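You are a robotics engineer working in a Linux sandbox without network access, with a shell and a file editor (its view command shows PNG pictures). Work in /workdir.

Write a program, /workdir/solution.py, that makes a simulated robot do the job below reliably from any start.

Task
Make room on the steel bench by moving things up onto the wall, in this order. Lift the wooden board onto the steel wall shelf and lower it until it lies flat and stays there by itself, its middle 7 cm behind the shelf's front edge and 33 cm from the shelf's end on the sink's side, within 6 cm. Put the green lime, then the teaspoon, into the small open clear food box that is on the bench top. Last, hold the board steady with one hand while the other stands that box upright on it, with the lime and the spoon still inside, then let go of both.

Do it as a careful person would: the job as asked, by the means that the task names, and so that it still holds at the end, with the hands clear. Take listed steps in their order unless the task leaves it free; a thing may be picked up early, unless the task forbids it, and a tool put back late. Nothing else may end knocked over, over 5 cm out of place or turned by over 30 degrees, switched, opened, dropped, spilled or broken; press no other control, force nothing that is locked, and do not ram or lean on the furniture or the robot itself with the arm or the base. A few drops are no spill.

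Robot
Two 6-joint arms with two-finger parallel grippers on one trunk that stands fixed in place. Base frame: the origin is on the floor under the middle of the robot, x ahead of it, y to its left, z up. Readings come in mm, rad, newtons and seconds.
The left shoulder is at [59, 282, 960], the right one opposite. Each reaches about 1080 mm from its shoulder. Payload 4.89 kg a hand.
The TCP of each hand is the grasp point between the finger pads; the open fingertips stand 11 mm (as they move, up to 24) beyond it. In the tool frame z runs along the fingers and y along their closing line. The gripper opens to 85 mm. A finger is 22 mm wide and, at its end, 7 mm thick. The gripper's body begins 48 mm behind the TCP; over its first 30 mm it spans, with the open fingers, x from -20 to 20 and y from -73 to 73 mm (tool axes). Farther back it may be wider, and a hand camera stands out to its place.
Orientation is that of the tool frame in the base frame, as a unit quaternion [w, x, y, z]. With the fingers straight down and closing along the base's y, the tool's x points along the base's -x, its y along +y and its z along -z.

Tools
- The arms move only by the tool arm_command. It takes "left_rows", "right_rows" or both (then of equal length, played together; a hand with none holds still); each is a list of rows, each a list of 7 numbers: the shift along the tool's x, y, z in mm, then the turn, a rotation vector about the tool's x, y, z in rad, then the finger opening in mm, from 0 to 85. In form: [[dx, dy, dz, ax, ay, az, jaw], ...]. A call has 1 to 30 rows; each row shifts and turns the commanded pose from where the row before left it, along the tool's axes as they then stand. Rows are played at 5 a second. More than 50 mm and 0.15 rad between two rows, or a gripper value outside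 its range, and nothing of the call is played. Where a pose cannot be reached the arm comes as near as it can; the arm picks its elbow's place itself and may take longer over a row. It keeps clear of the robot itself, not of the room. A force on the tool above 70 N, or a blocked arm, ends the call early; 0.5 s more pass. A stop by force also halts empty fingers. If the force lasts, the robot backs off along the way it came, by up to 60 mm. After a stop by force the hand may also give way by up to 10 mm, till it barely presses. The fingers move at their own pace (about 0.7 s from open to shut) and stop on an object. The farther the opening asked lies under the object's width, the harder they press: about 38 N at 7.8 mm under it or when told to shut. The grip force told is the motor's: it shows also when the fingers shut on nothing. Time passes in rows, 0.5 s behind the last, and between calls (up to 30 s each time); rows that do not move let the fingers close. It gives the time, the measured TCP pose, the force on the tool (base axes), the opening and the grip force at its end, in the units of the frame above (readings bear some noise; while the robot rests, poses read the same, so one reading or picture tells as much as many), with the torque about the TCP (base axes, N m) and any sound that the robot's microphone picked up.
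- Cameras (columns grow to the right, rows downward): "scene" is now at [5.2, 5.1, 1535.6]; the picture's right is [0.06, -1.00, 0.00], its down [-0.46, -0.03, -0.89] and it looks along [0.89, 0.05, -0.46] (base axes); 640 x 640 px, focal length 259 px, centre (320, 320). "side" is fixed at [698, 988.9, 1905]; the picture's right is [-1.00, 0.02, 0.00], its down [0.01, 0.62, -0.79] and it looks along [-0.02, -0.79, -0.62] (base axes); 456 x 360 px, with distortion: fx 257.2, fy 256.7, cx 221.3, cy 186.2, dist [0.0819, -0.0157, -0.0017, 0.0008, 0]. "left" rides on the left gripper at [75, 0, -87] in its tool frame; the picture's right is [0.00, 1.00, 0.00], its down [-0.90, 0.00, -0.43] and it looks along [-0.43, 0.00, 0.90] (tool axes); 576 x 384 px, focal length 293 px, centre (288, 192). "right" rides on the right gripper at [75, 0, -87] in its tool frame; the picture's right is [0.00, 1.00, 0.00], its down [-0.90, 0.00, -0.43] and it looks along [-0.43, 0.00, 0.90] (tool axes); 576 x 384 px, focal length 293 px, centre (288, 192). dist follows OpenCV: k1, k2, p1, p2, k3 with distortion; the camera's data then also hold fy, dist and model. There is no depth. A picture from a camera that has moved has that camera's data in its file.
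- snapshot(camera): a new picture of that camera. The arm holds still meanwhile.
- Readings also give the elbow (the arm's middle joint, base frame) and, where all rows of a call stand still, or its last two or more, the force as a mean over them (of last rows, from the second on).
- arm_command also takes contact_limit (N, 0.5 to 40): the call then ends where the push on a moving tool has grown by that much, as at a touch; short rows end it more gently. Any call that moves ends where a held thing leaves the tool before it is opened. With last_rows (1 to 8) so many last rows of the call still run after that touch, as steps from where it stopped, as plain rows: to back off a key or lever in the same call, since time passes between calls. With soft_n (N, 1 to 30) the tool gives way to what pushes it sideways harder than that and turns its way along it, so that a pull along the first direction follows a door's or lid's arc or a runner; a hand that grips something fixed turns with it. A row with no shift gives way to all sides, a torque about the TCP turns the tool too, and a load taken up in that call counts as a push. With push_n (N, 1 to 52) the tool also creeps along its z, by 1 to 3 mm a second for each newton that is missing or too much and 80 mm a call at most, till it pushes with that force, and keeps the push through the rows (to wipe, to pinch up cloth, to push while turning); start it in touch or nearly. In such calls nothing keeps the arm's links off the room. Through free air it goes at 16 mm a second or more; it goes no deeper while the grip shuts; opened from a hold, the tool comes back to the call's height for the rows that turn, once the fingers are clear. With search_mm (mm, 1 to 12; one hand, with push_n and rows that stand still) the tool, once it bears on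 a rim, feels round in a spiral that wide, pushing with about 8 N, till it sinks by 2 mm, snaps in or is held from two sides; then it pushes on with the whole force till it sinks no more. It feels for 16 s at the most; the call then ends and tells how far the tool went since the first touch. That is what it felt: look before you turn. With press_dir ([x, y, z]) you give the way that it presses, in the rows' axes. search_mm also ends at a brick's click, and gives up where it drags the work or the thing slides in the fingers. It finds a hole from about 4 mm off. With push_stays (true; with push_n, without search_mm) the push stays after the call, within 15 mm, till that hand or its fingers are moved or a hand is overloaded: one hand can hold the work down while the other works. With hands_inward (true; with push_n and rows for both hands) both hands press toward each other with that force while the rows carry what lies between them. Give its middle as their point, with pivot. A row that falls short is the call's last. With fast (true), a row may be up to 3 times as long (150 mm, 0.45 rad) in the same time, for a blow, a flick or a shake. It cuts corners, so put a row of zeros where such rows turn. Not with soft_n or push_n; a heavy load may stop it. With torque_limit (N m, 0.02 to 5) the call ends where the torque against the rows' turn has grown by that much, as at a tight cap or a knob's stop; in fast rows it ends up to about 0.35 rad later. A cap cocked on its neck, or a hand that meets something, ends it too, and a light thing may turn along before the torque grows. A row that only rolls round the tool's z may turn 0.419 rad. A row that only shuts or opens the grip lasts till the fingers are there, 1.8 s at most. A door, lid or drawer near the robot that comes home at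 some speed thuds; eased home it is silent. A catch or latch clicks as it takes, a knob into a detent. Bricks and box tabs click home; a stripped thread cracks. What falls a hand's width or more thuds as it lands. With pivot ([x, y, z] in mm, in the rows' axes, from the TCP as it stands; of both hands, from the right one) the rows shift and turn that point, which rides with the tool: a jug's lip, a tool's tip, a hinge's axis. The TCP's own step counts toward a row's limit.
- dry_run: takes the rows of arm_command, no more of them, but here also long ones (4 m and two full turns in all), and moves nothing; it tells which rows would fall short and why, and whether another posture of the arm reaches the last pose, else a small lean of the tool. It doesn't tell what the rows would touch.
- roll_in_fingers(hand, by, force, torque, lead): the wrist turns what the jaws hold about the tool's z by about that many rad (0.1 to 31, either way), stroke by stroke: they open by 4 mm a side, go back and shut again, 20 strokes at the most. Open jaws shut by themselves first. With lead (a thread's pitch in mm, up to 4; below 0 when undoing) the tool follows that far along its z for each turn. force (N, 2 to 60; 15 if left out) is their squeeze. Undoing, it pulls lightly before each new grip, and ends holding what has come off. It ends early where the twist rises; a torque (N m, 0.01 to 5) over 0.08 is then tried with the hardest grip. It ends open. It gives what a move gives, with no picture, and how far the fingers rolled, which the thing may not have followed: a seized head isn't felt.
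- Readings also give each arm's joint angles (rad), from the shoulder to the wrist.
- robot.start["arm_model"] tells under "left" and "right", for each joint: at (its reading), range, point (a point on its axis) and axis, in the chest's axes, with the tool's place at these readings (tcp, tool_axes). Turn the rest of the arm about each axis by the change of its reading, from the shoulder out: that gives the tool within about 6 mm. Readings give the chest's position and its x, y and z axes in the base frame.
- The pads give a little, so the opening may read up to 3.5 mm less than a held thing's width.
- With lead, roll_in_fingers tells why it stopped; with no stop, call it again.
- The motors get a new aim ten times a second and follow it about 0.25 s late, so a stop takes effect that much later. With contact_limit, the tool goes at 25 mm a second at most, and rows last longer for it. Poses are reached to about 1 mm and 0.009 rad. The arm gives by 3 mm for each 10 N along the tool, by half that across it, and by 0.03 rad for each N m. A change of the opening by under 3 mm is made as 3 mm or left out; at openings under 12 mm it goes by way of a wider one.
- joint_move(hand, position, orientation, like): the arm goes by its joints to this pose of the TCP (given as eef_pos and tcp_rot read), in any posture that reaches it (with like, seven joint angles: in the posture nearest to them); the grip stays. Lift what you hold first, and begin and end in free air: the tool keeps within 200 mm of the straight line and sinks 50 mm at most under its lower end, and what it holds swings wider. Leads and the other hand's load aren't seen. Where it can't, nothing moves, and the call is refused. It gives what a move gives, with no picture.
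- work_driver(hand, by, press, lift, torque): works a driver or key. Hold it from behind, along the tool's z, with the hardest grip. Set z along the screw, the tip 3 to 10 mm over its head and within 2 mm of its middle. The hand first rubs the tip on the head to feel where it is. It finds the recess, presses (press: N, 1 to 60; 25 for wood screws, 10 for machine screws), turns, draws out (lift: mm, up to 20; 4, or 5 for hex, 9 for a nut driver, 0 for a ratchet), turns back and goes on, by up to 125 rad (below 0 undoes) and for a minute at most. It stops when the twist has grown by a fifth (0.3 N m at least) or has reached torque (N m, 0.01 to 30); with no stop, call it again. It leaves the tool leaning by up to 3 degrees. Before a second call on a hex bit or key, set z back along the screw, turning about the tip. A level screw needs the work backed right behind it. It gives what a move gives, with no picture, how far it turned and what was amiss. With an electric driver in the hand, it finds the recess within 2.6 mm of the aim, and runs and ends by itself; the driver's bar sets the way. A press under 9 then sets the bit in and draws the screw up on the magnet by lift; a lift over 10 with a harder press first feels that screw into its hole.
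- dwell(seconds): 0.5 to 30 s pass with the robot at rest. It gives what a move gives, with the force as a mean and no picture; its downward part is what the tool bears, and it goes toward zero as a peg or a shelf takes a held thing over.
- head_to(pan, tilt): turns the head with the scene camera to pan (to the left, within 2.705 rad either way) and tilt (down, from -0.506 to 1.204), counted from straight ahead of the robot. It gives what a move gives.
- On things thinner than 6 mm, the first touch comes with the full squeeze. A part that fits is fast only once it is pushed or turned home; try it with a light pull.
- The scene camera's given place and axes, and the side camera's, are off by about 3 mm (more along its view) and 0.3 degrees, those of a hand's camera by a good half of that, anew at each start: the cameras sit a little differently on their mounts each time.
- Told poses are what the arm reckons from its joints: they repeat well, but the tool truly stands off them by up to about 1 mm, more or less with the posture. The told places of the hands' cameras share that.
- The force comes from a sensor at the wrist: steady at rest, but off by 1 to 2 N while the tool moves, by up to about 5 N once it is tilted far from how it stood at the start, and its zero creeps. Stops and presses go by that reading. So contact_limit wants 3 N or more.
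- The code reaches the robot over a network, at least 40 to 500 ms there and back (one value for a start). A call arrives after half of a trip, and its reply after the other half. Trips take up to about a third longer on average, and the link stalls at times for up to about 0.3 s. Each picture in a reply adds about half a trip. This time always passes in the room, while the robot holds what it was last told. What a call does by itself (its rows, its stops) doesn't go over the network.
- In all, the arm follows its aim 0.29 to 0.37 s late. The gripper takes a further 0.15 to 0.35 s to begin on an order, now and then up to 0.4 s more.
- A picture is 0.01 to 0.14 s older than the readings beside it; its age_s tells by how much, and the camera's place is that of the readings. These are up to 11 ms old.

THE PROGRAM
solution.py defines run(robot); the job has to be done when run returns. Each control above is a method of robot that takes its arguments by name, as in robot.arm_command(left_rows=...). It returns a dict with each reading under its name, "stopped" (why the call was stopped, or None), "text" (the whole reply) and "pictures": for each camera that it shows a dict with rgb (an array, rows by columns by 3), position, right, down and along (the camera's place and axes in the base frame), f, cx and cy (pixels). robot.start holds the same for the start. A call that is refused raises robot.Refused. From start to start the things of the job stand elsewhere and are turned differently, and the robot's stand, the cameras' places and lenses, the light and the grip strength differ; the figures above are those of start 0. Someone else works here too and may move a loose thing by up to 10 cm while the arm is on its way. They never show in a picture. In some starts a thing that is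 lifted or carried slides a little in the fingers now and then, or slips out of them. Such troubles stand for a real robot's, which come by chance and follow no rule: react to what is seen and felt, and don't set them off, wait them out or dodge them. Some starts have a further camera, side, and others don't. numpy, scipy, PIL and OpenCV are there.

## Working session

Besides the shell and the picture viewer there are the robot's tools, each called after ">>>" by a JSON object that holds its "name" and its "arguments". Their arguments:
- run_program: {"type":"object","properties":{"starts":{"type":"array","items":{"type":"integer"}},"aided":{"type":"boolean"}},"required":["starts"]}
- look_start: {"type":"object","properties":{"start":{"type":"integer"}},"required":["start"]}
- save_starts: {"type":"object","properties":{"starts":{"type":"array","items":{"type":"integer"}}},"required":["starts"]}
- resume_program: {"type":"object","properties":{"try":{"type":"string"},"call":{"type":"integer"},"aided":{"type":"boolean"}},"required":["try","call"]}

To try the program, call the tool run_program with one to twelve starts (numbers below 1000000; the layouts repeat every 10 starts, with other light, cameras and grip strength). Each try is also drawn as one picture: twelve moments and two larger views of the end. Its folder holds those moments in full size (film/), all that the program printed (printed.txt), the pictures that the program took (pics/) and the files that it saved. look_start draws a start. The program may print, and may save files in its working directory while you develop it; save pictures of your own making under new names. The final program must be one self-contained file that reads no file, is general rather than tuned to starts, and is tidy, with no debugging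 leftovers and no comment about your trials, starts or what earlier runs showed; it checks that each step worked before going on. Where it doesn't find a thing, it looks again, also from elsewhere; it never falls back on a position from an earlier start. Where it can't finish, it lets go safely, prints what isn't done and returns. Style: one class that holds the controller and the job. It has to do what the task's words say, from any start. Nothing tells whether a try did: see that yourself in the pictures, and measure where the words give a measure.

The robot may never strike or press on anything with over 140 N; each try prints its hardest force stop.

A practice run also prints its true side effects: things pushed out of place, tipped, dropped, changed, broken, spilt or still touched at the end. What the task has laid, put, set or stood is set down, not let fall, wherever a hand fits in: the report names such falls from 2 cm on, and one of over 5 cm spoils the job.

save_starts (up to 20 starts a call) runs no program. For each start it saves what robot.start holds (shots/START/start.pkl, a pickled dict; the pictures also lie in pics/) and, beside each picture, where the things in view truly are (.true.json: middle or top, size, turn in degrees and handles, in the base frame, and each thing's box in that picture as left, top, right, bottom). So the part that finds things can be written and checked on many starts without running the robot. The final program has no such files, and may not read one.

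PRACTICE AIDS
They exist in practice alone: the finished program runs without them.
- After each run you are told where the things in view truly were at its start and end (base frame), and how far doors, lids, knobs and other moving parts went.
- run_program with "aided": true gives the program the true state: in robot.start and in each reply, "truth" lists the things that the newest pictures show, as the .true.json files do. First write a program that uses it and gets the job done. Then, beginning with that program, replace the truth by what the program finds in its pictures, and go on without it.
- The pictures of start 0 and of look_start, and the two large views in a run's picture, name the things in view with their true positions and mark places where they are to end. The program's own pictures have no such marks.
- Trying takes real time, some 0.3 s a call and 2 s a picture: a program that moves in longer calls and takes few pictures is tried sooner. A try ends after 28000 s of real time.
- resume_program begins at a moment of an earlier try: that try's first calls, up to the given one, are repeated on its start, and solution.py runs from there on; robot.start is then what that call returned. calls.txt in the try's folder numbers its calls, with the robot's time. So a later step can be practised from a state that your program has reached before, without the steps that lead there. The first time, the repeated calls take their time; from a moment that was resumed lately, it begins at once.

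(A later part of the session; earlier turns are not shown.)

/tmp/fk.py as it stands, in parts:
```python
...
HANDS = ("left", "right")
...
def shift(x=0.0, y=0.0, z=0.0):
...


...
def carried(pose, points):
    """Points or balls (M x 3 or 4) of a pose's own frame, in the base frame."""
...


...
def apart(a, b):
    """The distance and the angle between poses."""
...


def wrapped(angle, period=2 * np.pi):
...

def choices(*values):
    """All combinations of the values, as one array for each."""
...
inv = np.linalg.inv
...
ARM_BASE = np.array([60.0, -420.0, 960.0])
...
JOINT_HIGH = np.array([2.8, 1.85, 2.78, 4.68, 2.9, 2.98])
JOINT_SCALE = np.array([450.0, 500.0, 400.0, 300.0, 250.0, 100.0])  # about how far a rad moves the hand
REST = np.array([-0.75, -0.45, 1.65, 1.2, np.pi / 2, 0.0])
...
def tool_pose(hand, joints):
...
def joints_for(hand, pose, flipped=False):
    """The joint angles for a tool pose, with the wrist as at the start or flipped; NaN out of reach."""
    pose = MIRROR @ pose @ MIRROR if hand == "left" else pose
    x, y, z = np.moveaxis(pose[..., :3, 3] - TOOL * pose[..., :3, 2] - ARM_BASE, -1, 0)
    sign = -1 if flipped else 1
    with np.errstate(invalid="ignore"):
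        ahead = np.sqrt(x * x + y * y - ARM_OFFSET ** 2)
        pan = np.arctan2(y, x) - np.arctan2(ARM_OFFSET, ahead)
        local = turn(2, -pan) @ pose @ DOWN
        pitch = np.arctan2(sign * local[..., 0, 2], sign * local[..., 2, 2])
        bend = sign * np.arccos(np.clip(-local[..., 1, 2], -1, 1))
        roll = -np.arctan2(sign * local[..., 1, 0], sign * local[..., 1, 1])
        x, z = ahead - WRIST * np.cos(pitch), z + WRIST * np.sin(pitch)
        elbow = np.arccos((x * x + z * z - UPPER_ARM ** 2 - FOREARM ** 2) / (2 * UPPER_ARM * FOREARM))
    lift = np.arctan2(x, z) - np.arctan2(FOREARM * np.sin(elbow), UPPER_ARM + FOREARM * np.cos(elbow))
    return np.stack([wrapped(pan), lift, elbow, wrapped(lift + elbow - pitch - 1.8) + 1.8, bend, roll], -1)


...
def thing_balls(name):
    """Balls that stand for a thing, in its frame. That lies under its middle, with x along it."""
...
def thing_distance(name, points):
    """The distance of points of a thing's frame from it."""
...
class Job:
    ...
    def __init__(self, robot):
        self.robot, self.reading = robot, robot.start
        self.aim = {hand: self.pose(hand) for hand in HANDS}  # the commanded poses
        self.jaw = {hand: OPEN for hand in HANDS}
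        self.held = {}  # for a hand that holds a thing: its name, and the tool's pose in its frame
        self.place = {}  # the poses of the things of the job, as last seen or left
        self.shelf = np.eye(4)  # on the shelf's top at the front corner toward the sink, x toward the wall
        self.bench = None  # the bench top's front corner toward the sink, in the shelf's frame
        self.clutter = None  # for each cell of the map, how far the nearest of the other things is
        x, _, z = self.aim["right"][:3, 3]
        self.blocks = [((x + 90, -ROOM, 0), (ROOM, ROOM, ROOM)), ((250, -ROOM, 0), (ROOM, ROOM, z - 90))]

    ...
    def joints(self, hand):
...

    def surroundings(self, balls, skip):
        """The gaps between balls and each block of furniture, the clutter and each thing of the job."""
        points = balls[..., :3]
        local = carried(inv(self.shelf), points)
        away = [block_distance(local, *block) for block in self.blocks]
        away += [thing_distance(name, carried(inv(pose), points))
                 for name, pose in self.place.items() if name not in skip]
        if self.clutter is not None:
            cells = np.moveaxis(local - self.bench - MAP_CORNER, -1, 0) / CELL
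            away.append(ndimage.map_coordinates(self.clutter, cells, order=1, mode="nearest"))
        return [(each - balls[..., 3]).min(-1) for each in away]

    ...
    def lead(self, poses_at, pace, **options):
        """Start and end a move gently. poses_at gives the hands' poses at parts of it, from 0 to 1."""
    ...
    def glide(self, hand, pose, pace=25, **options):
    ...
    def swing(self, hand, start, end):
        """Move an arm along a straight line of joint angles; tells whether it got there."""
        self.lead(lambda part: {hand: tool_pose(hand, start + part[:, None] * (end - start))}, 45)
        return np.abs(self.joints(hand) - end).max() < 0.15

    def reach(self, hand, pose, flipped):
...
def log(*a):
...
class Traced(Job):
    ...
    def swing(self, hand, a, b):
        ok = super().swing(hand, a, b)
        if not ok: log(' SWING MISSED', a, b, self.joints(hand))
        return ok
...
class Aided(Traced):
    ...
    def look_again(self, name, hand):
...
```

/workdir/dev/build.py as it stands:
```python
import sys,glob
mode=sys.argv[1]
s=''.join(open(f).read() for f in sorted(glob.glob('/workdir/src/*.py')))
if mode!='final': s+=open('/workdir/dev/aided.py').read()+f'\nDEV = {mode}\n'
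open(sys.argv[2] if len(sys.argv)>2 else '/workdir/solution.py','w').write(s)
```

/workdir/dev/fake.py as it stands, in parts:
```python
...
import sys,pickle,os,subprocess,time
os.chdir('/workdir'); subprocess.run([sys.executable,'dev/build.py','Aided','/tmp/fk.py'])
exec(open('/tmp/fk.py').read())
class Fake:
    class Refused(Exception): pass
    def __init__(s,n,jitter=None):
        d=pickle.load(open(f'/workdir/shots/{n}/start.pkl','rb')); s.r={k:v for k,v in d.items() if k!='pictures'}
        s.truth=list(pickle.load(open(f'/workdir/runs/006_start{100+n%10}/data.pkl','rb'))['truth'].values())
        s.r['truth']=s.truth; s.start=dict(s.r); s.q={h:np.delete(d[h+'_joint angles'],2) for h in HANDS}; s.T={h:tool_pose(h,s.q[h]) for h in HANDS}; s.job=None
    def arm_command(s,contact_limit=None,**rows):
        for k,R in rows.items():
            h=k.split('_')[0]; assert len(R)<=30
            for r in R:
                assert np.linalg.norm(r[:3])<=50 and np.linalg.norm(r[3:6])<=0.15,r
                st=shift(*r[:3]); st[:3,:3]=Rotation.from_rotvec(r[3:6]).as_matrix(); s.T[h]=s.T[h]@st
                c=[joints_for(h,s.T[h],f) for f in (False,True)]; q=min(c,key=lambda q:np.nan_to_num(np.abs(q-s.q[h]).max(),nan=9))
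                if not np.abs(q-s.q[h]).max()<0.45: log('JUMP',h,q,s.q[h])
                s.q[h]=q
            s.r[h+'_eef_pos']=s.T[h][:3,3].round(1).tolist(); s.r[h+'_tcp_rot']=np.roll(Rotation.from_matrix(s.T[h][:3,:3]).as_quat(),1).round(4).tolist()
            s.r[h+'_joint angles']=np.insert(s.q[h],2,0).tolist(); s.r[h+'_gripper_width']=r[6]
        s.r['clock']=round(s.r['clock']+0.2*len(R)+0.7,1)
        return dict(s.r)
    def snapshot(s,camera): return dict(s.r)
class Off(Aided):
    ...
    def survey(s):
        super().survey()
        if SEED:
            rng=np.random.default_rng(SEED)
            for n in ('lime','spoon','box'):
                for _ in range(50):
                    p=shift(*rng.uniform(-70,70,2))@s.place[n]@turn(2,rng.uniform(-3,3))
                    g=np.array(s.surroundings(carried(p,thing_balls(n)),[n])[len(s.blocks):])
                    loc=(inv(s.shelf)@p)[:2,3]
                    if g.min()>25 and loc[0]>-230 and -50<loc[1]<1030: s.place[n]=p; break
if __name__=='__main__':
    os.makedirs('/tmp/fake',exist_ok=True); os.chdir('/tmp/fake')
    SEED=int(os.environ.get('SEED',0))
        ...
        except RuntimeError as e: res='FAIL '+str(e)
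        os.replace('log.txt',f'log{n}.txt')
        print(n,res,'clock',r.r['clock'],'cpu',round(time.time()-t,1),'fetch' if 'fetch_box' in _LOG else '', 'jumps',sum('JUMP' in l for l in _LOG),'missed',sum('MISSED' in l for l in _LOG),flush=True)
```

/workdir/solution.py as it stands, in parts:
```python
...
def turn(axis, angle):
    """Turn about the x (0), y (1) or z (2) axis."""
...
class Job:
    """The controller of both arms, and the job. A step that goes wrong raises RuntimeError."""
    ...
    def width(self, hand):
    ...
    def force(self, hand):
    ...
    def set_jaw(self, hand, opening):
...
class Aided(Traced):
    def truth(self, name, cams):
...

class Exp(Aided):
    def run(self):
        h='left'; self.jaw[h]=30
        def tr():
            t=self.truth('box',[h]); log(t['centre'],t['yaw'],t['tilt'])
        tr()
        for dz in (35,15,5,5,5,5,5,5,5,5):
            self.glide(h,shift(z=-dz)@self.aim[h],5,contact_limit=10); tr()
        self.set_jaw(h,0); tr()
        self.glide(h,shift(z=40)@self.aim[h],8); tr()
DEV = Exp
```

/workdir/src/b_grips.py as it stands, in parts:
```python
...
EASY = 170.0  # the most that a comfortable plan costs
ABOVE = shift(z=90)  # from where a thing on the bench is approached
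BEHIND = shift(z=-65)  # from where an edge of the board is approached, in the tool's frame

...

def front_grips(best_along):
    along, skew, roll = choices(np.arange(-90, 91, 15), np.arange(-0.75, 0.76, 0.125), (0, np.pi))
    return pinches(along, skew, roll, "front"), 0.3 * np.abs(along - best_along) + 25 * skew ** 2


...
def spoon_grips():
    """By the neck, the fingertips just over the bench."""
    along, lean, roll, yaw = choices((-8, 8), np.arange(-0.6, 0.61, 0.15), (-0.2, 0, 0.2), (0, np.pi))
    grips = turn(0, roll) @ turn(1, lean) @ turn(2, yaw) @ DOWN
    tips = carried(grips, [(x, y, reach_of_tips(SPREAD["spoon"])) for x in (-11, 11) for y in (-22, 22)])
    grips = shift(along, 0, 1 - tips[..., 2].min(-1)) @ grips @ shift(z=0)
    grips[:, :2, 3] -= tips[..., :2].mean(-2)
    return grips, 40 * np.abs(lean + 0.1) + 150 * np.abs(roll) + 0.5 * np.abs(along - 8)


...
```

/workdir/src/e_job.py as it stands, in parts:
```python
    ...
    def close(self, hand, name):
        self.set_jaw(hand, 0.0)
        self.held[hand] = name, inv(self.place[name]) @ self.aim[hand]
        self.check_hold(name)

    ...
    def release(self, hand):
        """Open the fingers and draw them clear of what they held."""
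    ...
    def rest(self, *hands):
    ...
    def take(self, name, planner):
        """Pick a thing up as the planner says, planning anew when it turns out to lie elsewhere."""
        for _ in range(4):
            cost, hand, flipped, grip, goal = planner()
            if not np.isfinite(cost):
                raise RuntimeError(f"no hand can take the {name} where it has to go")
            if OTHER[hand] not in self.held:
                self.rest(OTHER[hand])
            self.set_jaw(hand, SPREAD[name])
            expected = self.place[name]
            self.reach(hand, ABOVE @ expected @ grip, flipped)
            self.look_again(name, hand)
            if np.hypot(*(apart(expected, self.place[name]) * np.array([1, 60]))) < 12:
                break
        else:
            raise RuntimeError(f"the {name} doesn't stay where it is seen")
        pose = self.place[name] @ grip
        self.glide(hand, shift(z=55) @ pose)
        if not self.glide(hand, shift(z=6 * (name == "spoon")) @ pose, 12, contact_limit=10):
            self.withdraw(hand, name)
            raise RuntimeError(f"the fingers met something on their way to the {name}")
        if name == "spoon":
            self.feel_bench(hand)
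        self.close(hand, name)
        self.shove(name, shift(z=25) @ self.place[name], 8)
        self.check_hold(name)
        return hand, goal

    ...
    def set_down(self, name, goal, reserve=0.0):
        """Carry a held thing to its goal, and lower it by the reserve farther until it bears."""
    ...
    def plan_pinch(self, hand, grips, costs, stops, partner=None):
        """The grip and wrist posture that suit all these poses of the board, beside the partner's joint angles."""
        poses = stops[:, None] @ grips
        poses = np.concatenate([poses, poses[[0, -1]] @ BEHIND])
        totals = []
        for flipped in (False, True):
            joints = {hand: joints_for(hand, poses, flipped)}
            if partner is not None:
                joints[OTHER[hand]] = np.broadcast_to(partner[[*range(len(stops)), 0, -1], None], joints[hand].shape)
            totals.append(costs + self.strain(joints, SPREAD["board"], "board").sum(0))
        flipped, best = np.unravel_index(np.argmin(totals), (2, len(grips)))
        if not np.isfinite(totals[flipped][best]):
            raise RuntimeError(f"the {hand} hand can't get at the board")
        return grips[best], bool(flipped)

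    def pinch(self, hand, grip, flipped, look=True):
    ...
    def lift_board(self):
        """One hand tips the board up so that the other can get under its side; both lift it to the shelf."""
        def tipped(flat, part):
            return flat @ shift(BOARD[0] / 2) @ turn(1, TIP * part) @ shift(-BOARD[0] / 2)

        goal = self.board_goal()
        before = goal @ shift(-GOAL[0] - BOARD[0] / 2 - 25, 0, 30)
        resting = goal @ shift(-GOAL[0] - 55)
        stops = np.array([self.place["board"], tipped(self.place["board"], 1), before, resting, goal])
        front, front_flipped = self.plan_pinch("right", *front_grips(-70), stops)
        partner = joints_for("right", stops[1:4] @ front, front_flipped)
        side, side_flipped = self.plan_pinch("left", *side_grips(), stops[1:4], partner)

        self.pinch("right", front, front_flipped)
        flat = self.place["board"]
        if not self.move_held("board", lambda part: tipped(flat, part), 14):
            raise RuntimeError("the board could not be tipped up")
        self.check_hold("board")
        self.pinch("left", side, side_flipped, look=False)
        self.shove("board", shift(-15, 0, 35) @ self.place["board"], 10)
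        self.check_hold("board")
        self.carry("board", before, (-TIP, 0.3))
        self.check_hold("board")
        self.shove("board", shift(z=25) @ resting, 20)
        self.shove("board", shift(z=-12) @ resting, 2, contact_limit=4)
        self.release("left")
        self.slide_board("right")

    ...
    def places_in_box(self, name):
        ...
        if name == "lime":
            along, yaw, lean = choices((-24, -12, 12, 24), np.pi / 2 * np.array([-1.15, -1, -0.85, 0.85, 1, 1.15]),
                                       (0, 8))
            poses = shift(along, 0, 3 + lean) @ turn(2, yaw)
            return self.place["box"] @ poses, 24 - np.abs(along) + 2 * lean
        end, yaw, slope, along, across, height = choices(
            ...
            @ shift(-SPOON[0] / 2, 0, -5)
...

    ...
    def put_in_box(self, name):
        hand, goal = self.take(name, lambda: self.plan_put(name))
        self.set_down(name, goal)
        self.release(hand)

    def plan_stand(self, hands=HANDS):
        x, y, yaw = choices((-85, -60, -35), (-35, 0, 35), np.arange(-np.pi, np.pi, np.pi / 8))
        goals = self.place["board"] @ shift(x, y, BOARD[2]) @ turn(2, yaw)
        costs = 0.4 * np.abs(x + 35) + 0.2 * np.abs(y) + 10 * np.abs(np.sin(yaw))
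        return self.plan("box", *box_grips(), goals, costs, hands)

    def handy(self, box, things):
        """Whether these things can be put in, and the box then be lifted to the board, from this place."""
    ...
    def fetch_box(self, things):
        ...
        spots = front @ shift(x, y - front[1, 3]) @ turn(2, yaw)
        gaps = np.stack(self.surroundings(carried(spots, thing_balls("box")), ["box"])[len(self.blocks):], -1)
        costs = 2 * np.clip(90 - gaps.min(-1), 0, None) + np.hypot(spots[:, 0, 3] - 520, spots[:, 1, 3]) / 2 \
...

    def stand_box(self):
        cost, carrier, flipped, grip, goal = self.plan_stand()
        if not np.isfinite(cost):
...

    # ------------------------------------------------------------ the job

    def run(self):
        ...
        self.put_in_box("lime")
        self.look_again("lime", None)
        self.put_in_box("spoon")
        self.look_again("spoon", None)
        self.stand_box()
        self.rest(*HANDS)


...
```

```bash
cd /workdir; python - <<'E'
s=open('/workdir/src/a_geometry.py').read()
s=s.replace("    return np.stack([wrapped(pan), lift,","    bend = np.where(np.abs(bend) > STRAIGHT, bend, np.nan)\n    return np.stack([wrapped(pan), lift,")
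s=s.replace("JOINT_SCALE =","STRAIGHT = 0.22  # with the fifth joint nearer to zero than this, rows can't steer the wrist\nJOINT_SCALE =")
open('/workdir/src/a_geometry.py','w').write(s)
s=open('/workdir/src/c_control.py').read()
s=s.replace('''        self.shelf = np.eye(4)''','''        self.contents = {}  # the poses, in the box's frame, of the things that are in it
        self.shelf = np.eye(4)''')
s=s.replace('''                 for name, pose in self.place.items() if name not in skip]
''','''                 for name, pose in self.place.items() if name != skip]
        away += [thing_distance(name, carried(inv(self.place["box"] @ pose), points)) + GIVE[name]
                 for name, pose in self.contents.items() if skip not in (name, "box")]
''').replace("[name])","name)").replace("def surroundings(self, balls, skip):","def surroundings(self, balls, skip=None):")
s=s.replace("self.placename)","self.place[name])")
s=s.replace('''        self.lead(lambda part: {hand: tool_pose(hand, start + part[:, None] * (end - start))}, 45)
        return np.abs(self.joints(hand) - end).max() < 0.15
''','''        def by_rows(a, b):
            if not np.array_equal(a, b):
                self.lead(lambda part: {hand: tool_pose(hand, a + part[:, None] * (b - a))}, 45)
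            return np.abs(self.joints(hand) - b).max() < 0.15

        line = np.linspace(start, end, 200)
        straight = line[np.abs(line[:, 4]) < STRAIGHT]
        if len(straight) < 2:
            return by_rows(start, end)
        if not by_rows(start, straight[0]):
            return False
        pose = tool_pose(hand, straight[-1])
        self.reading = self.robot.joint_move(
            hand=hand, position=pose[:3, 3].tolist(), like=np.insert(straight[-1], 2, 0).tolist(),
            orientation=np.roll(Rotation.from_matrix(pose[:3, :3]).as_quat(), 1).tolist())
        self.aim[hand] = self.pose(hand) if self.reading["stopped"] else pose
        return np.abs(self.joints(hand) - straight[-1]).max() < 0.15 and by_rows(straight[-1], end)
''')
open('/workdir/src/c_control.py','w').write(s)
s=open('/workdir/src/b_grips.py').read()
s=s.replace("ABOVE = shift","GIVE = {\"lime\": 0.0, \"spoon\": 16.0}  # how far a finger may push a thing in the box aside\nABOVE = shift")
open('/workdir/src/b_grips.py','w').write(s)
s=open('/workdir/src/e_job.py').read()
s=s.replace('["spoon"])','"spoon")').replace('["box"])[len','"box")[len').replace('self.place"box")','self.place["box"])')
s=s.replace("totals.append(costs + self","totals.append(costs + 25 * flipped + self")
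a=s.index("            expected = self.place[name]\n            self.reach(hand, ABOVE"); b=s.index("        if name == \"spoon\":\n            self.feel_bench")
s=s[:a]+'''            expected = self.place[name]
            self.reach(hand, ABOVE @ expected @ grip, flipped)
            self.glide(hand, CLOSE_ABOVE @ expected @ grip, 12, contact_limit=8)
            self.look_again(name, hand)
            pose = self.place[name] @ grip
            if np.hypot(*(apart(expected, self.place[name]) * np.array([1, 60]))) < 15:
                self.glide(hand, CLOSE_ABOVE @ pose)
                if self.glide(hand, shift(z=6 * (name == "spoon")) @ pose, 10, contact_limit=6):
                    break
            self.glide(hand, ABOVE @ expected @ grip)
            self.look_again(name, hand)
        else:
            raise RuntimeError(f"the fingers didn't get round the {name}")
'''+s[b:]
s=s.replace('''            return self.place["box"] @ poses, 24 - np.abs(along) + 2 * lean''','''            away = np.sign(self.place["box"][:2, 0] @ (self.place["box"][:2, 3] - ARM_BASE[:2]))
            return self.place["box"] @ poses, 2 * (24 - away * along) + 2 * lift''').replace("along, yaw, lean = choices((-24","along, yaw, lift = choices((-24").replace("3 + lean)","3 + lift)")
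s=s.replace('''        self.set_down(name, goal)
        self.release(hand)

    def plan_stand(self, hands=HANDS):
        x, y, yaw = choices((-85, -60, -35), (-35, 0, 35), np.arange''','''        self.set_down(name, goal)
        self.release(hand)
        self.contents[name] = inv(self.place["box"]) @ self.place.pop(name)

    def plan_stand(self):
        x, y, yaw = choices((-85, -60, -35), (-45, -20), np.arange''').replace('goals, costs, hands)\n\n    def handy','goals, costs, ["right"])\n\n    def handy')
a=s.index("        cost, carrier, flipped, grip, goal = self.plan_stand()"); b=s.index("    # ------------------------------------------------------------ the job")
s=s[:a]+'''        cost, _, flipped, grip, goal = self.plan_stand()
        if not np.isfinite(cost):
            raise RuntimeError("the box can't be lifted to the board from where it stands")
        partner = joints_for("right", np.array([self.place["box"], goal]) @ grip, flipped)
        self.rest("right")
        self.pinch("left", *self.plan_pinch("left", *front_grips(range(45, 91, 15), 90),
                                            np.array([self.place["board"]] * 2), partner))
        _, goal = self.take("box", self.plan_stand)
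        self.set_down("box", goal, 12)
        self.release("right")
        self.release("left")

'''+s[b:]
s=s.replace('front_grips(-70)','front_grips(range(-90, 31, 15), -70)').replace('''        self.look_again("lime", None)
''','').replace('''        self.look_again("spoon", None)
''','')
open('/workdir/src/e_job.py','w').write(s)
s=open('/workdir/src/b_grips.py').read()
s=s.replace("def front_grips(best_along):","def front_grips(places, best_along):").replace("choices(np.arange(-90, 91, 15),","choices(places,")
s=s.replace("BEHIND =","CLOSE_ABOVE = shift(z=45)  # from where it gets a last look\nBEHIND =")
open('/workdir/src/b_grips.py','w').write(s)
s=open('/workdir/dev/fake.py').read()
s=s.replace("    def snapshot(s,camera)","""    def joint_move(s,hand,position,orientation,like):
        s.q[hand]=np.delete(like,2); s.T[hand]=tool_pose(hand,s.q[hand]); s.r[hand+'_eef_pos']=position; s.r[hand+'_tcp_rot']=orientation; s.r[hand+'_joint angles']=like
        return dict(s.r)
    def snapshot(s,camera)""").replace("[n])[len","n)[len").replace("thing_balls(n)),n)","thing_balls(n)),n)")
s=s.replace("os.makedirs('/tmp/fake',exist_ok=True); os.chdir('/tmp/fake')","os.makedirs(f'/tmp/fake/{os.getpid()}',exist_ok=True); os.chdir(f'/tmp/fake/{os.getpid()}')").replace("f'log{n}.txt'","f'../log{n}.txt'").replace("'/tmp/fk.py'","f'/tmp/fk{os.getpid()}.py'")
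open('/workdir/dev/fake.py','w').write(s)
s=open('/workdir/dev/aided.py').read()
s=s.replace("if not ok: log(' SWING MISSED', a, b, self.joints(hand))","if not ok: log(' SWING MISSED', a, b, self.joints(hand), self.reading.get('text', '')[:400])")
open('/workdir/dev/aided.py','w').write(s)
E
grep -n "surroundings(" src/*.py | cut -c1-170
cat > dev/fakes <<'E'
#!/bin/bash
cd /workdir; export OMP_NUM_THREADS=1
python dev/fake.py 0 1 2 3 4 > /tmp/o1.txt 2>&1 & python dev/fake.py 5 6 7 8 9 > /tmp/o2.txt 2>&1; wait; cat /tmp/o1.txt /tmp/o2.txt
E
chmod +x dev/fakes; dev/fakes; python dev/build.py Aided
```

```text
src/c_control.py:43:    def surroundings(self, balls, skip=None):
src/c_control.py:73:            gaps += self.surroundings(fingers, name) + self.surroundings(arms[hand][:, :FINGERS.start], name)
src/c_control.py:76:            gaps += self.surroundings(load, name) + [body_gap(load)]
src/e_job.py:188:        gaps = np.stack(self.surroundings(carried(poses, thing_balls("spoon")), "spoon"), -1)
src/e_job.py:221:        gaps = np.stack(self.surroundings(carried(spots, thing_balls("box")), "box")[len(self.blocks):], -1)
0 FAIL the right arm found no way clock 16.0 cpu 4.2  jumps 2 missed 1
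1 FAIL the right arm found no way clock 17.3 cpu 2.6  jumps 2 missed 1
2 FAIL the right arm found no way clock 17.0 cpu 7.9  jumps 2 missed 1
3 FAIL the right arm found no way clock 16.2 cpu 2.9  jumps 1 missed 1
4 FAIL the right arm found no way clock 17.3 cpu 2.4  jumps 2 missed 1
5 FAIL the right arm found no way clock 17.3 cpu 2.6  jumps 2 missed 1
6 FAIL the right arm found no way clock 15.8 cpu 5.8  jumps 1 missed 1
7 FAIL the right arm found no way clock 17.3 cpu 2.6  jumps 2 missed 1
8 FAIL the right arm found no way clock 16.2 cpu 3.6  jumps 2 missed 1
9 FAIL the right arm found no way clock 15.8 cpu 7.2  jumps 2 missed 1
```

>>> {"name": "run_program", "arguments": {"starts": [106], "aided": true}}

```text
start 106: the program ran to its end; ended at 404 s after 130 calls; force stops 0; side effects: none; picture: runs/010_start106/film.png
truly, at the start (base frame, mm): wooden board middle [510.0, -117.0, 911.0], turned 180.0 degrees; wall shelf top top [846.0, 70.0, 1410.0], turned -90.0 degrees; lime middle [498.0, -439.0, 923.0], turned 140.0 degrees; food box middle [475.0, 281.0, 930.0], turned 64.0 degrees; teaspoon middle [515.0, 486.0, 907.0], turned 11.0 degrees; board top [510.0, -117.0, 922.0], turned 180.0 degrees; blender lid middle [748.0, 520.0, 1262.0], turned -90.0 degrees; blender jug middle [748.0, 495.0, 1153.0], turned -90.0 degrees; chilli jar middle [798.0, 260.0, 1460.0], turned -69.0 degrees; paprika jar middle [798.0, 330.0, 1460.0], turned -76.0 degrees; blender speed dial middle [655.0, 520.0, 985.0], turned to 0.0 degrees (shut 0.0, open 120.0); pestle middle [775.0, 174.0, 994.0], turned -94.0 degrees; oregano jar middle [798.0, 400.0, 1460.0], turned -83.0 degrees; lid middle [798.0, 260.0, 1504.0], turned -69.0 degrees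; lid middle [798.0, 330.0, 1504.0], turned -76.0 degrees; cumin jar middle [798.0, 470.0, 1460.0], turned -90.0 degrees
truly, at the end (base frame, mm): wooden board middle [768.0, -96.0, 1421.0], turned -178.0 degrees; wall shelf top top [846.0, 70.0, 1410.0], turned -90.0 degrees; lime middle [769.0, -127.0, 1459.0], turned 110.0 degrees; food box middle [723.0, -134.0, 1462.0], turned 2.0 degrees; teaspoon middle [731.0, -119.0, 1467.0], turned -172.0 degrees; board top [768.0, -96.0, 1432.0], turned -178.0 degrees; blender lid middle [748.0, 520.0, 1262.0], turned -90.0 degrees; blender speed dial middle [655.0, 520.0, 985.0], turned to 0.0 degrees (shut 0.0, open 120.0); blender jug middle [748.0, 495.0, 1153.0], turned -90.0 degrees
truly, parts that move: blender speed dial turns from 0 (shut) to 120 (open) degrees: 0 at the start, 0 to 0 on the way, 0 at the end
```

```bash
cd /workdir; grep -A1 MISSED runs/010*/log.txt | cut -c1-600; dev/lg runs/010*/log.txt | sed -n '/^take box/,$p' | sed 's/ M\[[^]]*\]//' | grep -v " n2 " | cut -c1-150
```

```text
take box
 plan box 17.9 L False grip [ 0 41 55.] z [ 0 0 -1.] x [ 1 -0 0.] goal [530 0 900 0.52 0 ] cpu 0.3
 t142.3 n5 L p[ 356 512 1242.] F[0.6, 0.0, -0.1] w29.5 g0.1
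 t151.0 n34 L p[ 438 298 1044.] F[0.9, -0.3, 0.0] w29.5 g0.1
 t155.2 n7 L p[438 298 999.] F[1.1, -0.5, -0.2] w29.5 g0.1
 truth box [475.0, 281.0, 930.0] 64.0 0 [900.0, 961.0]
 t159.8 n8 L p[438 298 954.] F[1.0, -0.3, -0.1] w29.5 g0.0
close L box
 t162.3 n5 L p[440 298 958.] F[1.2, -1.4, 6.7] w7.7 g33.3
 t164.4 n6 L p[439 298 979.] F[0.6, -0.1, -1.1] w7.2 g32.5
set_down box [530 0 900 0.52 0 ]
carry box [530 0 925 0.52 0 ]
 t166.5 n4 L p[439 255 996.] F[0.9, 0.1, -1.2] w7.2 g32.2
 t170.6 n16 L p[509 34 976.] F[1.0, -0.5, -1.2] w6.7 g32.5
 t172.7 n5 SHORT stopped in row 5 (L hand) CONTACT L p[509 34 961.] F[0.8, -0.2, 0.1] w6.7 g32.2
release L
 t174.9 n5 L p[509 34 961.] F[0.1, -0.2, -0.1] w22.1 g0.2
 t177.5 n8 L p[ 509 34 1051.] F[0.5, -0.4, -0.1] w22.1 g0.2
put_in_box lime
take lime
 plan lime 66.63 R False grip [ 0 0 29.] z [-0 0 -1.] x [ 1 -0 -0.] goal [550.78 12 911 -0.81 0 ] cpu 0.27
 t188.8 n46 L p[ 358 511 1246.] F[0.8, -0.2, 0.1] w22.1 g0.0
 t191.1 n5 R p[ 357 -513 1243.] F[-0.1, 0.0, 0.0] w85.2 g0.0
 t200.6 n38 R p[ 498 -438 1019.] F[0.0, 0.4, -0.2] w85.2 g0.1
 t204.8 n7 R p[ 498 -438 974.] F[0.5, 0.2, 0.3] w85.2 g0.0
 truth lime [498.0, -439.0, 923.0] 140.0 0 [900.0, 946.0]
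 t209.4 n8 R p[ 498 -438 929.] F[0.4, 0.0, 0.0] w85.2 g0.0
close R lime
 t211.9 n5 R p[ 498 -438 930.] F[0.2, 0.0, 0.3] w43.9 g32.3
 t214.0 n6 R p[ 498 -438 954.] F[-0.3, 0.5, -1.1] w43.9 g32.1
set_down lime [550.78 12 911 -0.81 0 ]
carry lime [550.78 12 972 -0.81 0 ]
 t219.9 n21 R p[ 518 -49 1022.] F[0.1, 0.2, -1.1] w43.9 g32.0
 t221.8 n5 R p[ 542 -5 1014.] F[-0.2, -0.2, -0.5] w43.9 g31.7
 t223.7 n4 R p[ 551 13 1001.] F[-0.1, -0.4, -0.8] w43.9 g31.9
 t227.1 n11 R p[551 13 948.] F[-0.1, -0.2, -0.2] w43.9 g32.0
 t229.7 n8 R p[551 13 941.] F[-0.2, 0.2, -0.1] w43.9 g32.2
release R
 t232.0 n5 R p[551 13 941.] F[0.1, 0.5, 0.0] w58.3 g0.0
 t234.5 n8 R p[ 551 13 1030.] F[0.1, 0.4, -0.7] w58.3 g0.2
put_in_box spoon
take spoon
 plan spoon 170.42 L False grip [ 4.51 0 25.76] z [ 0.15 0 -0.99] x [ 0.99 -0 0.15] goal [525.58 -1.08 951.27 -2.42 -0.7 ] cpu 0.22
 t241.4 n27 R p[ 532 -246 1064.] F[0.2, 0.8, 0.3] w58.3 g0.1
 t246.3 n20 R p[ 357 -512 1243.] F[0.7, 0.5, -0.1] w58.3 g0.2
 t248.4 n5 L p[ 358 511 1246.] F[0.5, 0.1, -0.3] w34.1 g0.0
 t256.6 n32 L p[ 519 487 1018.] F[0.5, 0.2, 0.1] w34.1 g0.1
 t260.8 n7 L p[519 487 972.] F[0.7, 0.1, 0.0] w34.1 g0.1
 truth spoon [515.0, 486.0, 907.0] 11.0 0 [900.0, 914.0]
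 t265.2 n7 L p[519 488 934.] F[0.8, 0.5, 0.0] w34.1 g0.0
feel_bench L
 t268.9 n19 SHORT stopped in row 15 (L hand) CONTACT L p[519 487 924.] F[0.6, 0.5, 0.8] w34.1 g0.2
close L spoon
 t272.6 n5 L p[519 487 926.] F[0.8, 0.3, 0.1] w6.0 g30.6
 t274.7 n6 L p[519 488 951.] F[1.0, 0.0, -0.8] w6.0 g31.2
set_down spoon [525.58 -1.08 951.27 -2.42 -0.7 ]
carry spoon [ 525.58 -1.08 1012.27 -2.42 -0.7 ]
 t286.8 n41 L p[ 446 180 1083.] F[-0.4, 0.1, -1.5] w6.0 g30.5
 t290.8 n16 L p[ 511 -14 1028.] F[0.2, 0.2, -1.4] w6.0 g30.9
 t294.4 n11 L p[512 -14 976.] F[0.2, 0.0, -1.0] w6.0 g31.2
 t296.9 n8 L p[511 -14 968.] F[0.6, 0.5, -0.9] w6.0 g30.8
release L
 t299.1 n5 L p[511 -14 968.] F[0.4, 0.3, -0.8] w18.0 g0.0
 t301.7 n8 L p[ 511 -15 1057.] F[0.2, 0.5, -1.0] w18.0 g0.1
stand_box
 plan box 52.59 R False grip [-36 41 55.] z [ 0.78 0 -0.62] x [-0.62 0 -0.78] goal [ 735.43 -119.12 1431.42 0.01 -0.01] cpu 0.29
 pinch L False [-158.07 78.02 11 ] z [ 0.88 -0.48 0 ] x [ 0.48 0.88 -0 ]
pinch L [-158.07 78.02 11 1.07 -0 ]
 t305.9 n5 L p[ 511 -15 1057.] F[0.3, 0.6, -1.1] w52.1 g0.1
 t315.1 n34 L p[ 361 -139 1170.] F[3.1, -0.2, -0.3] w52.1 g0.0
 t319.4 n17 L p[ 554 8 1420.] F[3.0, -1.8, -0.5] w52.1 g0.0
 truth board [768.0, -96.0, 1421.0] -178.0 0 [1410.0, 1432.0]
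 t326.1 n10 L p[ 607 -24 1420.] F[2.8, -0.8, -0.7] w52.1 g0.0
close L board
 t328.6 n5 L p[ 607 -25 1420.] F[2.1, -0.6, -1.0] w22.1 g32.7
take box
 plan box 53.24 R False grip [-36 -41 55.] z [ 0.68 -0 -0.73] x [-0.73 0 -0.68] goal [ 734.59 -142.19 1432 0.03 0 ] cpu 0.26
 t331.1 n5 R p[ 357 -512 1243.] F[0.0, 0.1, 0.0] w30.5 g0.1
 t338.1 n30 R p[ 518 -51 1045.] F[3.5, -0.2, -2.0] w30.5 g0.1
 t342.3 n7 R p[ 519 -52 1000.] F[3.3, 0.3, -1.9] w30.5 g0.1
 truth box [530.0, 0.0, 930.0] 30.0 0 [900.0, 961.0]
 t347.0 n8 R p[518 -52 955.] F[3.2, 0.0, -1.8] w30.5 g0.1
close R box
 t349.3 n5 R p[518 -51 958.] F[2.7, 1.3, 4.6] w7.7 g32.6
 t351.4 n6 R p[518 -52 980.] F[3.4, -0.2, -4.2] w7.2 g33.3
set_down box [ 734.59 -142.19 1432 0.03 0 ]
carry box [ 734.59 -142.19 1457 0.03 0 ]
 t366.7 n34 R p[ 456 -319 1403.] F[-0.4, 0.8, -5.1] w7.7 g32.9
 t370.0 n12 R p[ 485 -197 1559.] F[0.2, 0.8, -4.5] w7.7 g32.6
 t374.0 n15 R p[ 696 -173 1516.] F[1.1, 0.3, -4.1] w7.7 g32.5
 t375.9 n5 SHORT stopped in row 5 (R hand) CONTACT R p[ 695 -173 1507.] F[1.8, 0.3, -3.9] w7.2 g33.0
release R
 t378.3 n5 R p[ 696 -173 1507.] F[2.0, 0.3, -3.3] w22.1 g0.1
 t380.4 n6 R p[ 651 -176 1554.] F[2.2, 0.6, -3.5] w22.1 g0.0
release L
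 t382.9 n5 L p[ 607 -25 1420.] F[3.0, -1.0, -0.9] w51.6 g0.0
 t385.1 n6 L p[ 549 4 1420.] F[3.4, -0.7, -0.9] w51.6 g0.1
 t387.3 n4 L p[ 524 39 1453.] F[3.4, -1.1, -0.8] w51.6 g0.1
 t397.5 n42 L p[ 357 512 1240.] F[0.9, -0.3, -0.4] w51.6 g0.1
 t403.6 n26 R p[ 357 -514 1244.] F[0.4, 0.1, 0.1] w22.1 g0.0
```

View /workdir/runs/010_start106/film.png

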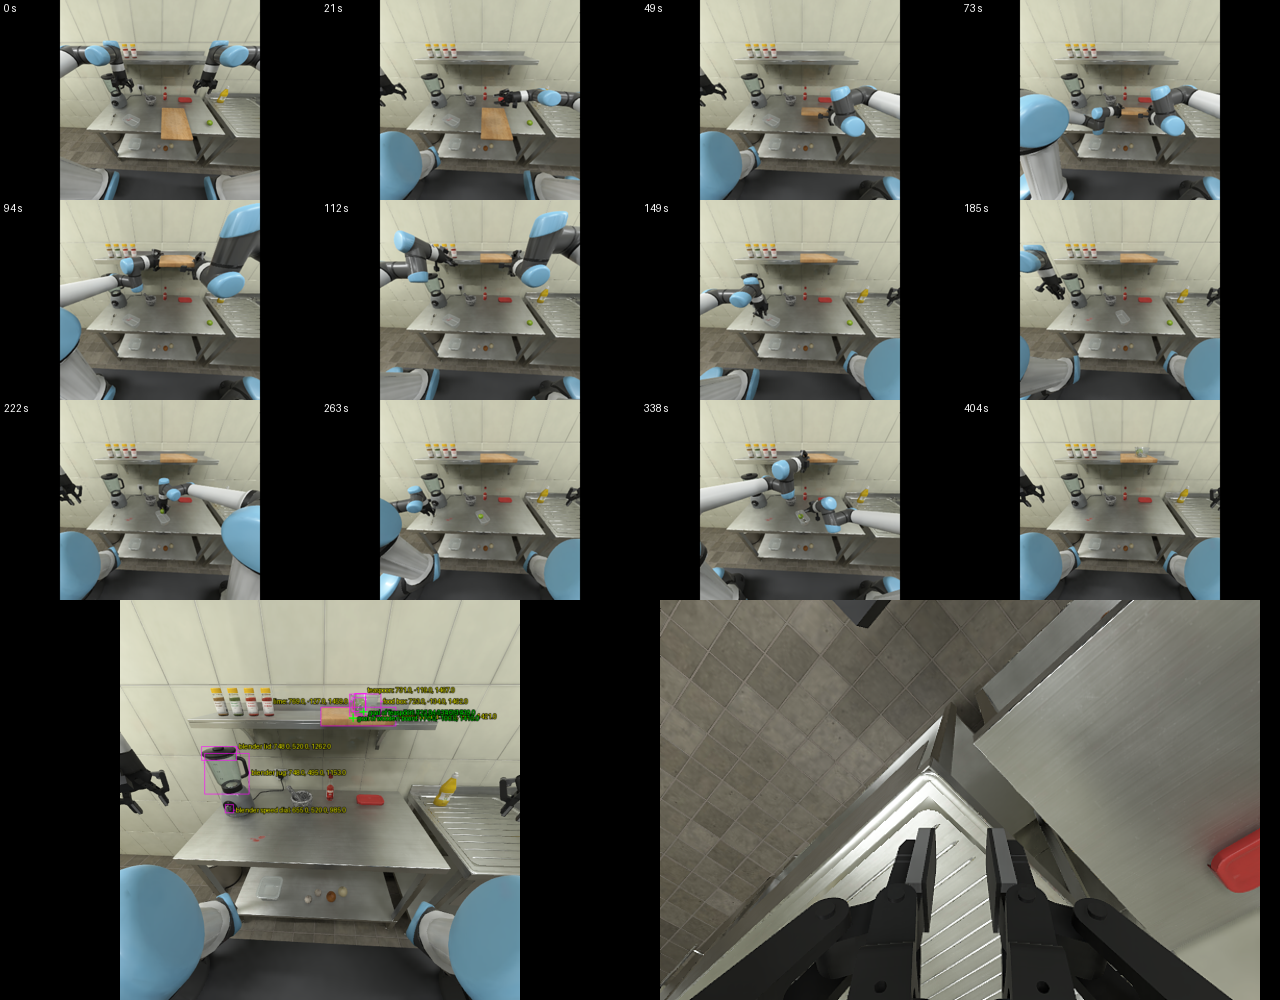

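```bash
cd /workdir; grep -n " 33[0-9]\.\| 34[0-3]\." runs/010_start106/calls.txt; python dev/build.py Exp; python - <<'E'
s=open('/workdir/solution.py').read()
s=s.replace("\nDEV = Exp\n",'''
class Exp(Aided):
    def play(self,*a,**k): return Job.play(self,*a,**k)
    def run(self):
        h='right'; self.jaw[h]=30
        self.look_again('box',h); B=self.place['box']
        g0=inv(B)@shift(z=-45)@self.aim[h]; log(g0)
        side=np.sign(g0[1,3])
        for dz,roll,dx,squeeze in ((0,0,0,0),(0,0.11,0,0),(0,0.2,0,0),(-6,0.11,0,0),(7,0.11,0,0),(0,0.11,18,0),(14,0.11,0,0)):
            self.look_again('box',h); B=self.place['box']
            g=g0.copy(); g[:3,:3]=turn(0,-side*roll)[:3,:3]@g[:3,:3]; g[2,3]+=dz; g[0,3]+=dx
            P=B@g
            self.glide(h,shift(z=45)@P); ok=self.glide(h,P,10,contact_limit=8); f0=self.force(h)
            self.set_jaw(h,squeeze); log('==',dz,roll,dx,ok,'closed w',self.width(h),'dF',self.force(h)-f0,'dp',self.pose(h)[:3,3]-P[:3,3])
            self.glide(h,shift(z=40)@P,8); self.robot.dwell(seconds=4)
            t=self.truth('box',[h]); log('   lifted',(inv(shift(z=40)@B)@[*t['centre'],1])[:3],t['yaw'],'tilt',t['tilt'],np.array(t['foot_top_z'])-940,self.width(h))
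            self.glide(h,P,4,contact_limit=4); self.set_jaw(h,30); self.glide(h,shift(z=45)@P)
        for n in ('lime','spoon'): log(self.truth(n,[h]))
DEV = Exp
''')
open('/workdir/solution.py','w').write(s)
E
```

```text
109:109 331.1 s arm_command
110:110 338.1 s arm_command
111:111 339.4 s arm_command
112:112 342.3 s arm_command
113:113 342.6 s snapshot
```

>>> {"name": "resume_program", "arguments": {"try": "010_start106", "call": 112, "aided": true}}

```text
start 106: the program ran to its end; ended at 358 s after 8 calls; force stops 0; side effects: board is still touched; food box is still touched; picture: runs/011_start106/film.png
truly, at the start (base frame, mm): wooden board middle [510.0, -117.0, 911.0], turned 180.0 degrees; wall shelf top top [846.0, 70.0, 1410.0], turned -90.0 degrees; lime middle [498.0, -439.0, 923.0], turned 140.0 degrees; food box middle [475.0, 281.0, 930.0], turned 64.0 degrees; teaspoon middle [515.0, 486.0, 907.0], turned 11.0 degrees; board top [510.0, -117.0, 922.0], turned 180.0 degrees; blender lid middle [748.0, 520.0, 1262.0], turned -90.0 degrees; blender jug middle [748.0, 495.0, 1153.0], turned -90.0 degrees; chilli jar middle [798.0, 260.0, 1460.0], turned -69.0 degrees; paprika jar middle [798.0, 330.0, 1460.0], turned -76.0 degrees; blender speed dial middle [655.0, 520.0, 985.0], turned to 0.0 degrees (shut 0.0, open 120.0); pestle middle [775.0, 174.0, 994.0], turned -94.0 degrees; oregano jar middle [798.0, 400.0, 1460.0], turned -83.0 degrees; lid middle [798.0, 260.0, 1504.0], turned -69.0 degrees; lid middle [798.0, 330.0, 1504.0], turned -76.0 degrees; cumin jar middle [798.0, 470.0, 1460.0], turned -90.0 degrees
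truly, at the end (base frame, mm): wooden board middle [768.0, -96.0, 1421.0], turned -178.0 degrees; wall shelf top top [846.0, 70.0, 1410.0], turned -90.0 degrees; lime middle [555.0, 12.0, 958.0], turned 128.0 degrees; food box middle [531.0, -2.0, 961.0], turned 30.0 degrees; teaspoon middle [531.0, 0.0, 970.0], turned -136.0 degrees; board top [768.0, -96.0, 1432.0], turned -178.0 degrees; mortar middle [772.0, 140.0, 945.0], turned -120.0 degrees; pestle middle [775.0, 174.0, 994.0], turned -94.0 degrees; chilli jar middle [798.0, 260.0, 1460.0], turned -69.0 degrees; lid middle [798.0, 260.0, 1504.0], turned -69.0 degrees; hot sauce bottle middle [878.0, -30.0, 991.0], turned -90.0 degrees; lid middle [878.0, -30.0, 1077.0], turned -90.0 degrees; paprika jar middle [798.0, 330.0, 1460.0], turned -76.0 degrees; lid middle [798.0, 330.0, 1504.0], turned -76.0 degrees; lid middle [860.0, -290.0, 918.0], turned 90.0 degrees
truly, parts that move: blender speed dial turns from 0 (shut) to 120 (open) degrees: 0 at the start, 0 to 0 on the way, 0 at the end
                                                                                                                   ~~~~~~~~~~^^^
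  File "solution.py", line 373, in width
    return self.reading[hand + "_gripper_width"]
           ~~~~~~~~~~~~^^^^^^^^^^^^^^^^^^^^^^^^^
KeyError: 'right_gripper_width'
```

```bash
cd /workdir; dev/lg runs/011*/log.txt; ls runs/011*/pics | head -30 | tr '\n' ' '
```

```text
 truth box [530.0, 0.0, 930.0] 30.0 0 [900.0, 961.0]
[[ -0.73 0 0.68 -35.76]
 [ 0 1 -0 -38.94]
 [ -0.68 -0 -0.73 55 ]
 [ 0 0 0 1 ]]
 truth box [530.0, 0.0, 930.0] 30.0 0 [900.0, 961.0]
== 0 0 0 True closed w 7.7 dF [-0.6 1.4 6.2] dp [-0.7 0.4 3.1]
Traceback (most recent call last):
 File "solution.py", line 874, in run
 try: DEV(robot).run()
 ~~~~~~~~~~~~~~^^
 File "solution.py", line 892, in run
 t=self.truth('box',[h]); log(' lifted',(inv(shift(z=40)@B)@[*t['centre'],1])[:3],t['yaw'],'tilt',t['tilt'],np.array(t['foot_top_z'])-940,self.width(h))
 ~~~~~~~~~~^^^
 File "solution.py", line 373, in width
 return self.reading[hand + "_gripper_width"]
 ~~~~~~~~~~~~^^^^^^^^^^^^^^^^^^^^^^^^^
KeyError: 'R_gripper_width'

146_right.json 146_right.png 147_right.json 147_right.png 154_right.json 154_right.png 
```

```bash
cd /workdir; for f in solution.py dev/aided.py; do python - $f <<'E'
import sys
s=open(sys.argv[1]).read()
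s=s.replace("""            self.reading = self.robot.snapshot(camera=c)
            for t in self.reading.get('truth', []):""","""            for t in self.robot.snapshot(camera=c).get('truth', []):""")
open(sys.argv[1],'w').write(s)
E
done; sed -i 's/^class Fake:/class Fake:/; s/c=\[joints_for(h,s.T\[h\],f) for f in (False,True)\]/globals()["STRAIGHT"]=0; c=[joints_for(h,s.T[h],f) for f in (False,True)]; globals()["STRAIGHT"]=0.22/' dev/fake.py
```

```text
(no output)
```

>>> {"name": "resume_program", "arguments": {"try": "010_start106", "call": 112, "aided": true}}

```text
start 106: the program ran to its end; ended at 506 s after 73 calls; force stops 0; side effects: board is still touched; picture: runs/012_start106/film.png
truly, at the start (base frame, mm): wooden board middle [510.0, -117.0, 911.0], turned 180.0 degrees; wall shelf top top [846.0, 70.0, 1410.0], turned -90.0 degrees; lime middle [498.0, -439.0, 923.0], turned 140.0 degrees; food box middle [475.0, 281.0, 930.0], turned 64.0 degrees; teaspoon middle [515.0, 486.0, 907.0], turned 11.0 degrees; board top [510.0, -117.0, 922.0], turned 180.0 degrees; blender lid middle [748.0, 520.0, 1262.0], turned -90.0 degrees; blender jug middle [748.0, 495.0, 1153.0], turned -90.0 degrees; chilli jar middle [798.0, 260.0, 1460.0], turned -69.0 degrees; paprika jar middle [798.0, 330.0, 1460.0], turned -76.0 degrees; blender speed dial middle [655.0, 520.0, 985.0], turned to 0.0 degrees (shut 0.0, open 120.0); pestle middle [775.0, 174.0, 994.0], turned -94.0 degrees; oregano jar middle [798.0, 400.0, 1460.0], turned -83.0 degrees; lid middle [798.0, 260.0, 1504.0], turned -69.0 degrees; lid middle [798.0, 330.0, 1504.0], turned -76.0 degrees; cumin jar middle [798.0, 470.0, 1460.0], turned -90.0 degrees
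truly, at the end (base frame, mm): wooden board middle [768.0, -96.0, 1421.0], turned -178.0 degrees; wall shelf top top [846.0, 70.0, 1410.0], turned -90.0 degrees; lime middle [544.0, 32.0, 927.0], turned 125.0 degrees; food box middle [517.0, 14.0, 930.0], turned 28.0 degrees; teaspoon middle [522.0, -3.0, 929.0], turned -161.0 degrees; board top [768.0, -96.0, 1432.0], turned -178.0 degrees; mortar middle [772.0, 140.0, 945.0], turned -120.0 degrees; chilli jar middle [798.0, 260.0, 1460.0], turned -69.0 degrees; pestle middle [775.0, 174.0, 994.0], turned -94.0 degrees; lid middle [798.0, 260.0, 1504.0], turned -69.0 degrees; hot sauce bottle middle [878.0, -30.0, 991.0], turned -90.0 degrees; lid middle [878.0, -30.0, 1077.0], turned -90.0 degrees; paprika jar middle [798.0, 330.0, 1460.0], turned -76.0 degrees; lid middle [798.0, 330.0, 1504.0], turned -76.0 degrees; lid middle [860.0, -290.0, 918.0], turned 90.0 degrees
truly, parts that move: blender speed dial turns from 0 (shut) to 120 (open) degrees: 0 at the start, 0 to 0 on the way, 0 at the end
```

```bash
cd /workdir; dev/lg runs/012*/log.txt | tail -n +6; ls runs/012*/pics | grep png | tr '\n' ' '
```

```text
 truth box [530.0, 0.0, 930.0] 30.0 0 [900.0, 961.0]
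== 0 0 0 True closed w 7.7 dF [-0.5 1.7 6.3] dp [-0.8 0.4 2.8]
 lifted [ 0.37 -1.37 23 ] 30.0 tilt 7 [-13 59.] 7.2
 truth box [528.0, 1.0, 930.0] 28.0 0 [900.0, 961.0]
== 0 0.11 0 True closed w 7.2 dF [ 0.7 0.3 -0.2] dp [-0.01 0.27 0.2 ]
 lifted [ 0.06 2.24 30 ] 28.0 tilt 1 [-1 61.] 7.2
 truth box [527.0, 3.0, 930.0] 28.0 0 [900.0, 961.0]
== 0 0.2 0 True closed w 7.7 dF [0.2 0.1 0.1] dp [-0.71 0.57 0 ]
 lifted [-0.36 3.59 30 ] 28.0 tilt 1 [-1 62.] 7.7
 truth box [525.0, 6.0, 930.0] 28.0 0 [900.0, 961.0]
== -6 0.11 0 True closed w 11.3 dF [0.3 0.8 2.1] dp [-1.11 0.77 0 ]
 lifted [-3.95 3.23 28 ] 34.0 tilt 4 [-7 63.] 10.3
 truth box [520.0, 6.0, 930.0] 29.0 0 [900.0, 961.0]
== 7 0.11 0 True closed w 7.7 dF [ 0.8 0.6 -0.3] dp [0.7 0.09 0.2 ]
 lifted [ 0.09 2.23 30 ] 29.0 tilt 0 [ 0 61.] 7.7
 truth box [519.0, 9.0, 930.0] 29.0 0 [900.0, 961.0]
== 0 0.11 18 True closed w 7.2 dF [-0.2 0.3 -2.5] dp [-0.04 -0.34 0.3 ]
 lifted [ 0.09 2.23 30 ] 29.0 tilt 0 [-1 60.] 7.2
 truth box [518.0, 11.0, 930.0] 29.0 0 [900.0, 961.0]
== 14 0.11 0 True closed w 7.7 dF [0.4 0 0.1] dp [-0.1 0.39 -0.4 ]
 lifted [ 0.19 4.47 30 ] 29.0 tilt 0 [ 0 61.] 7.7
{'name': 'lime', 'centre': [544.0, 32.0, 927.0], 'size': [59.0, 48.0, 46.0], 'yaw': 125.0, 'tilt': 0, 'foot_top_z': [904.0, 950.0]}
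{'name': 'teaspoon', 'centre': [522.0, -3.0, 929.0], 'size': [140.0, 29.0, 14.0], 'yaw': -161.0, 'tilt': 26, 'foot_top_z': [895.0, 963.0], 'handles': [[539.0, 3.0, 935.0]]}
147_right.png 148_right.png 155_right.png 159_right.png 166_right.png 170_right.png 177_right.png 181_right.png 188_right.png 192_right.png 199_right.png 203_right.png 209_right.png 214_right.png 220_right.png 225_right.png 226_right.png 
```

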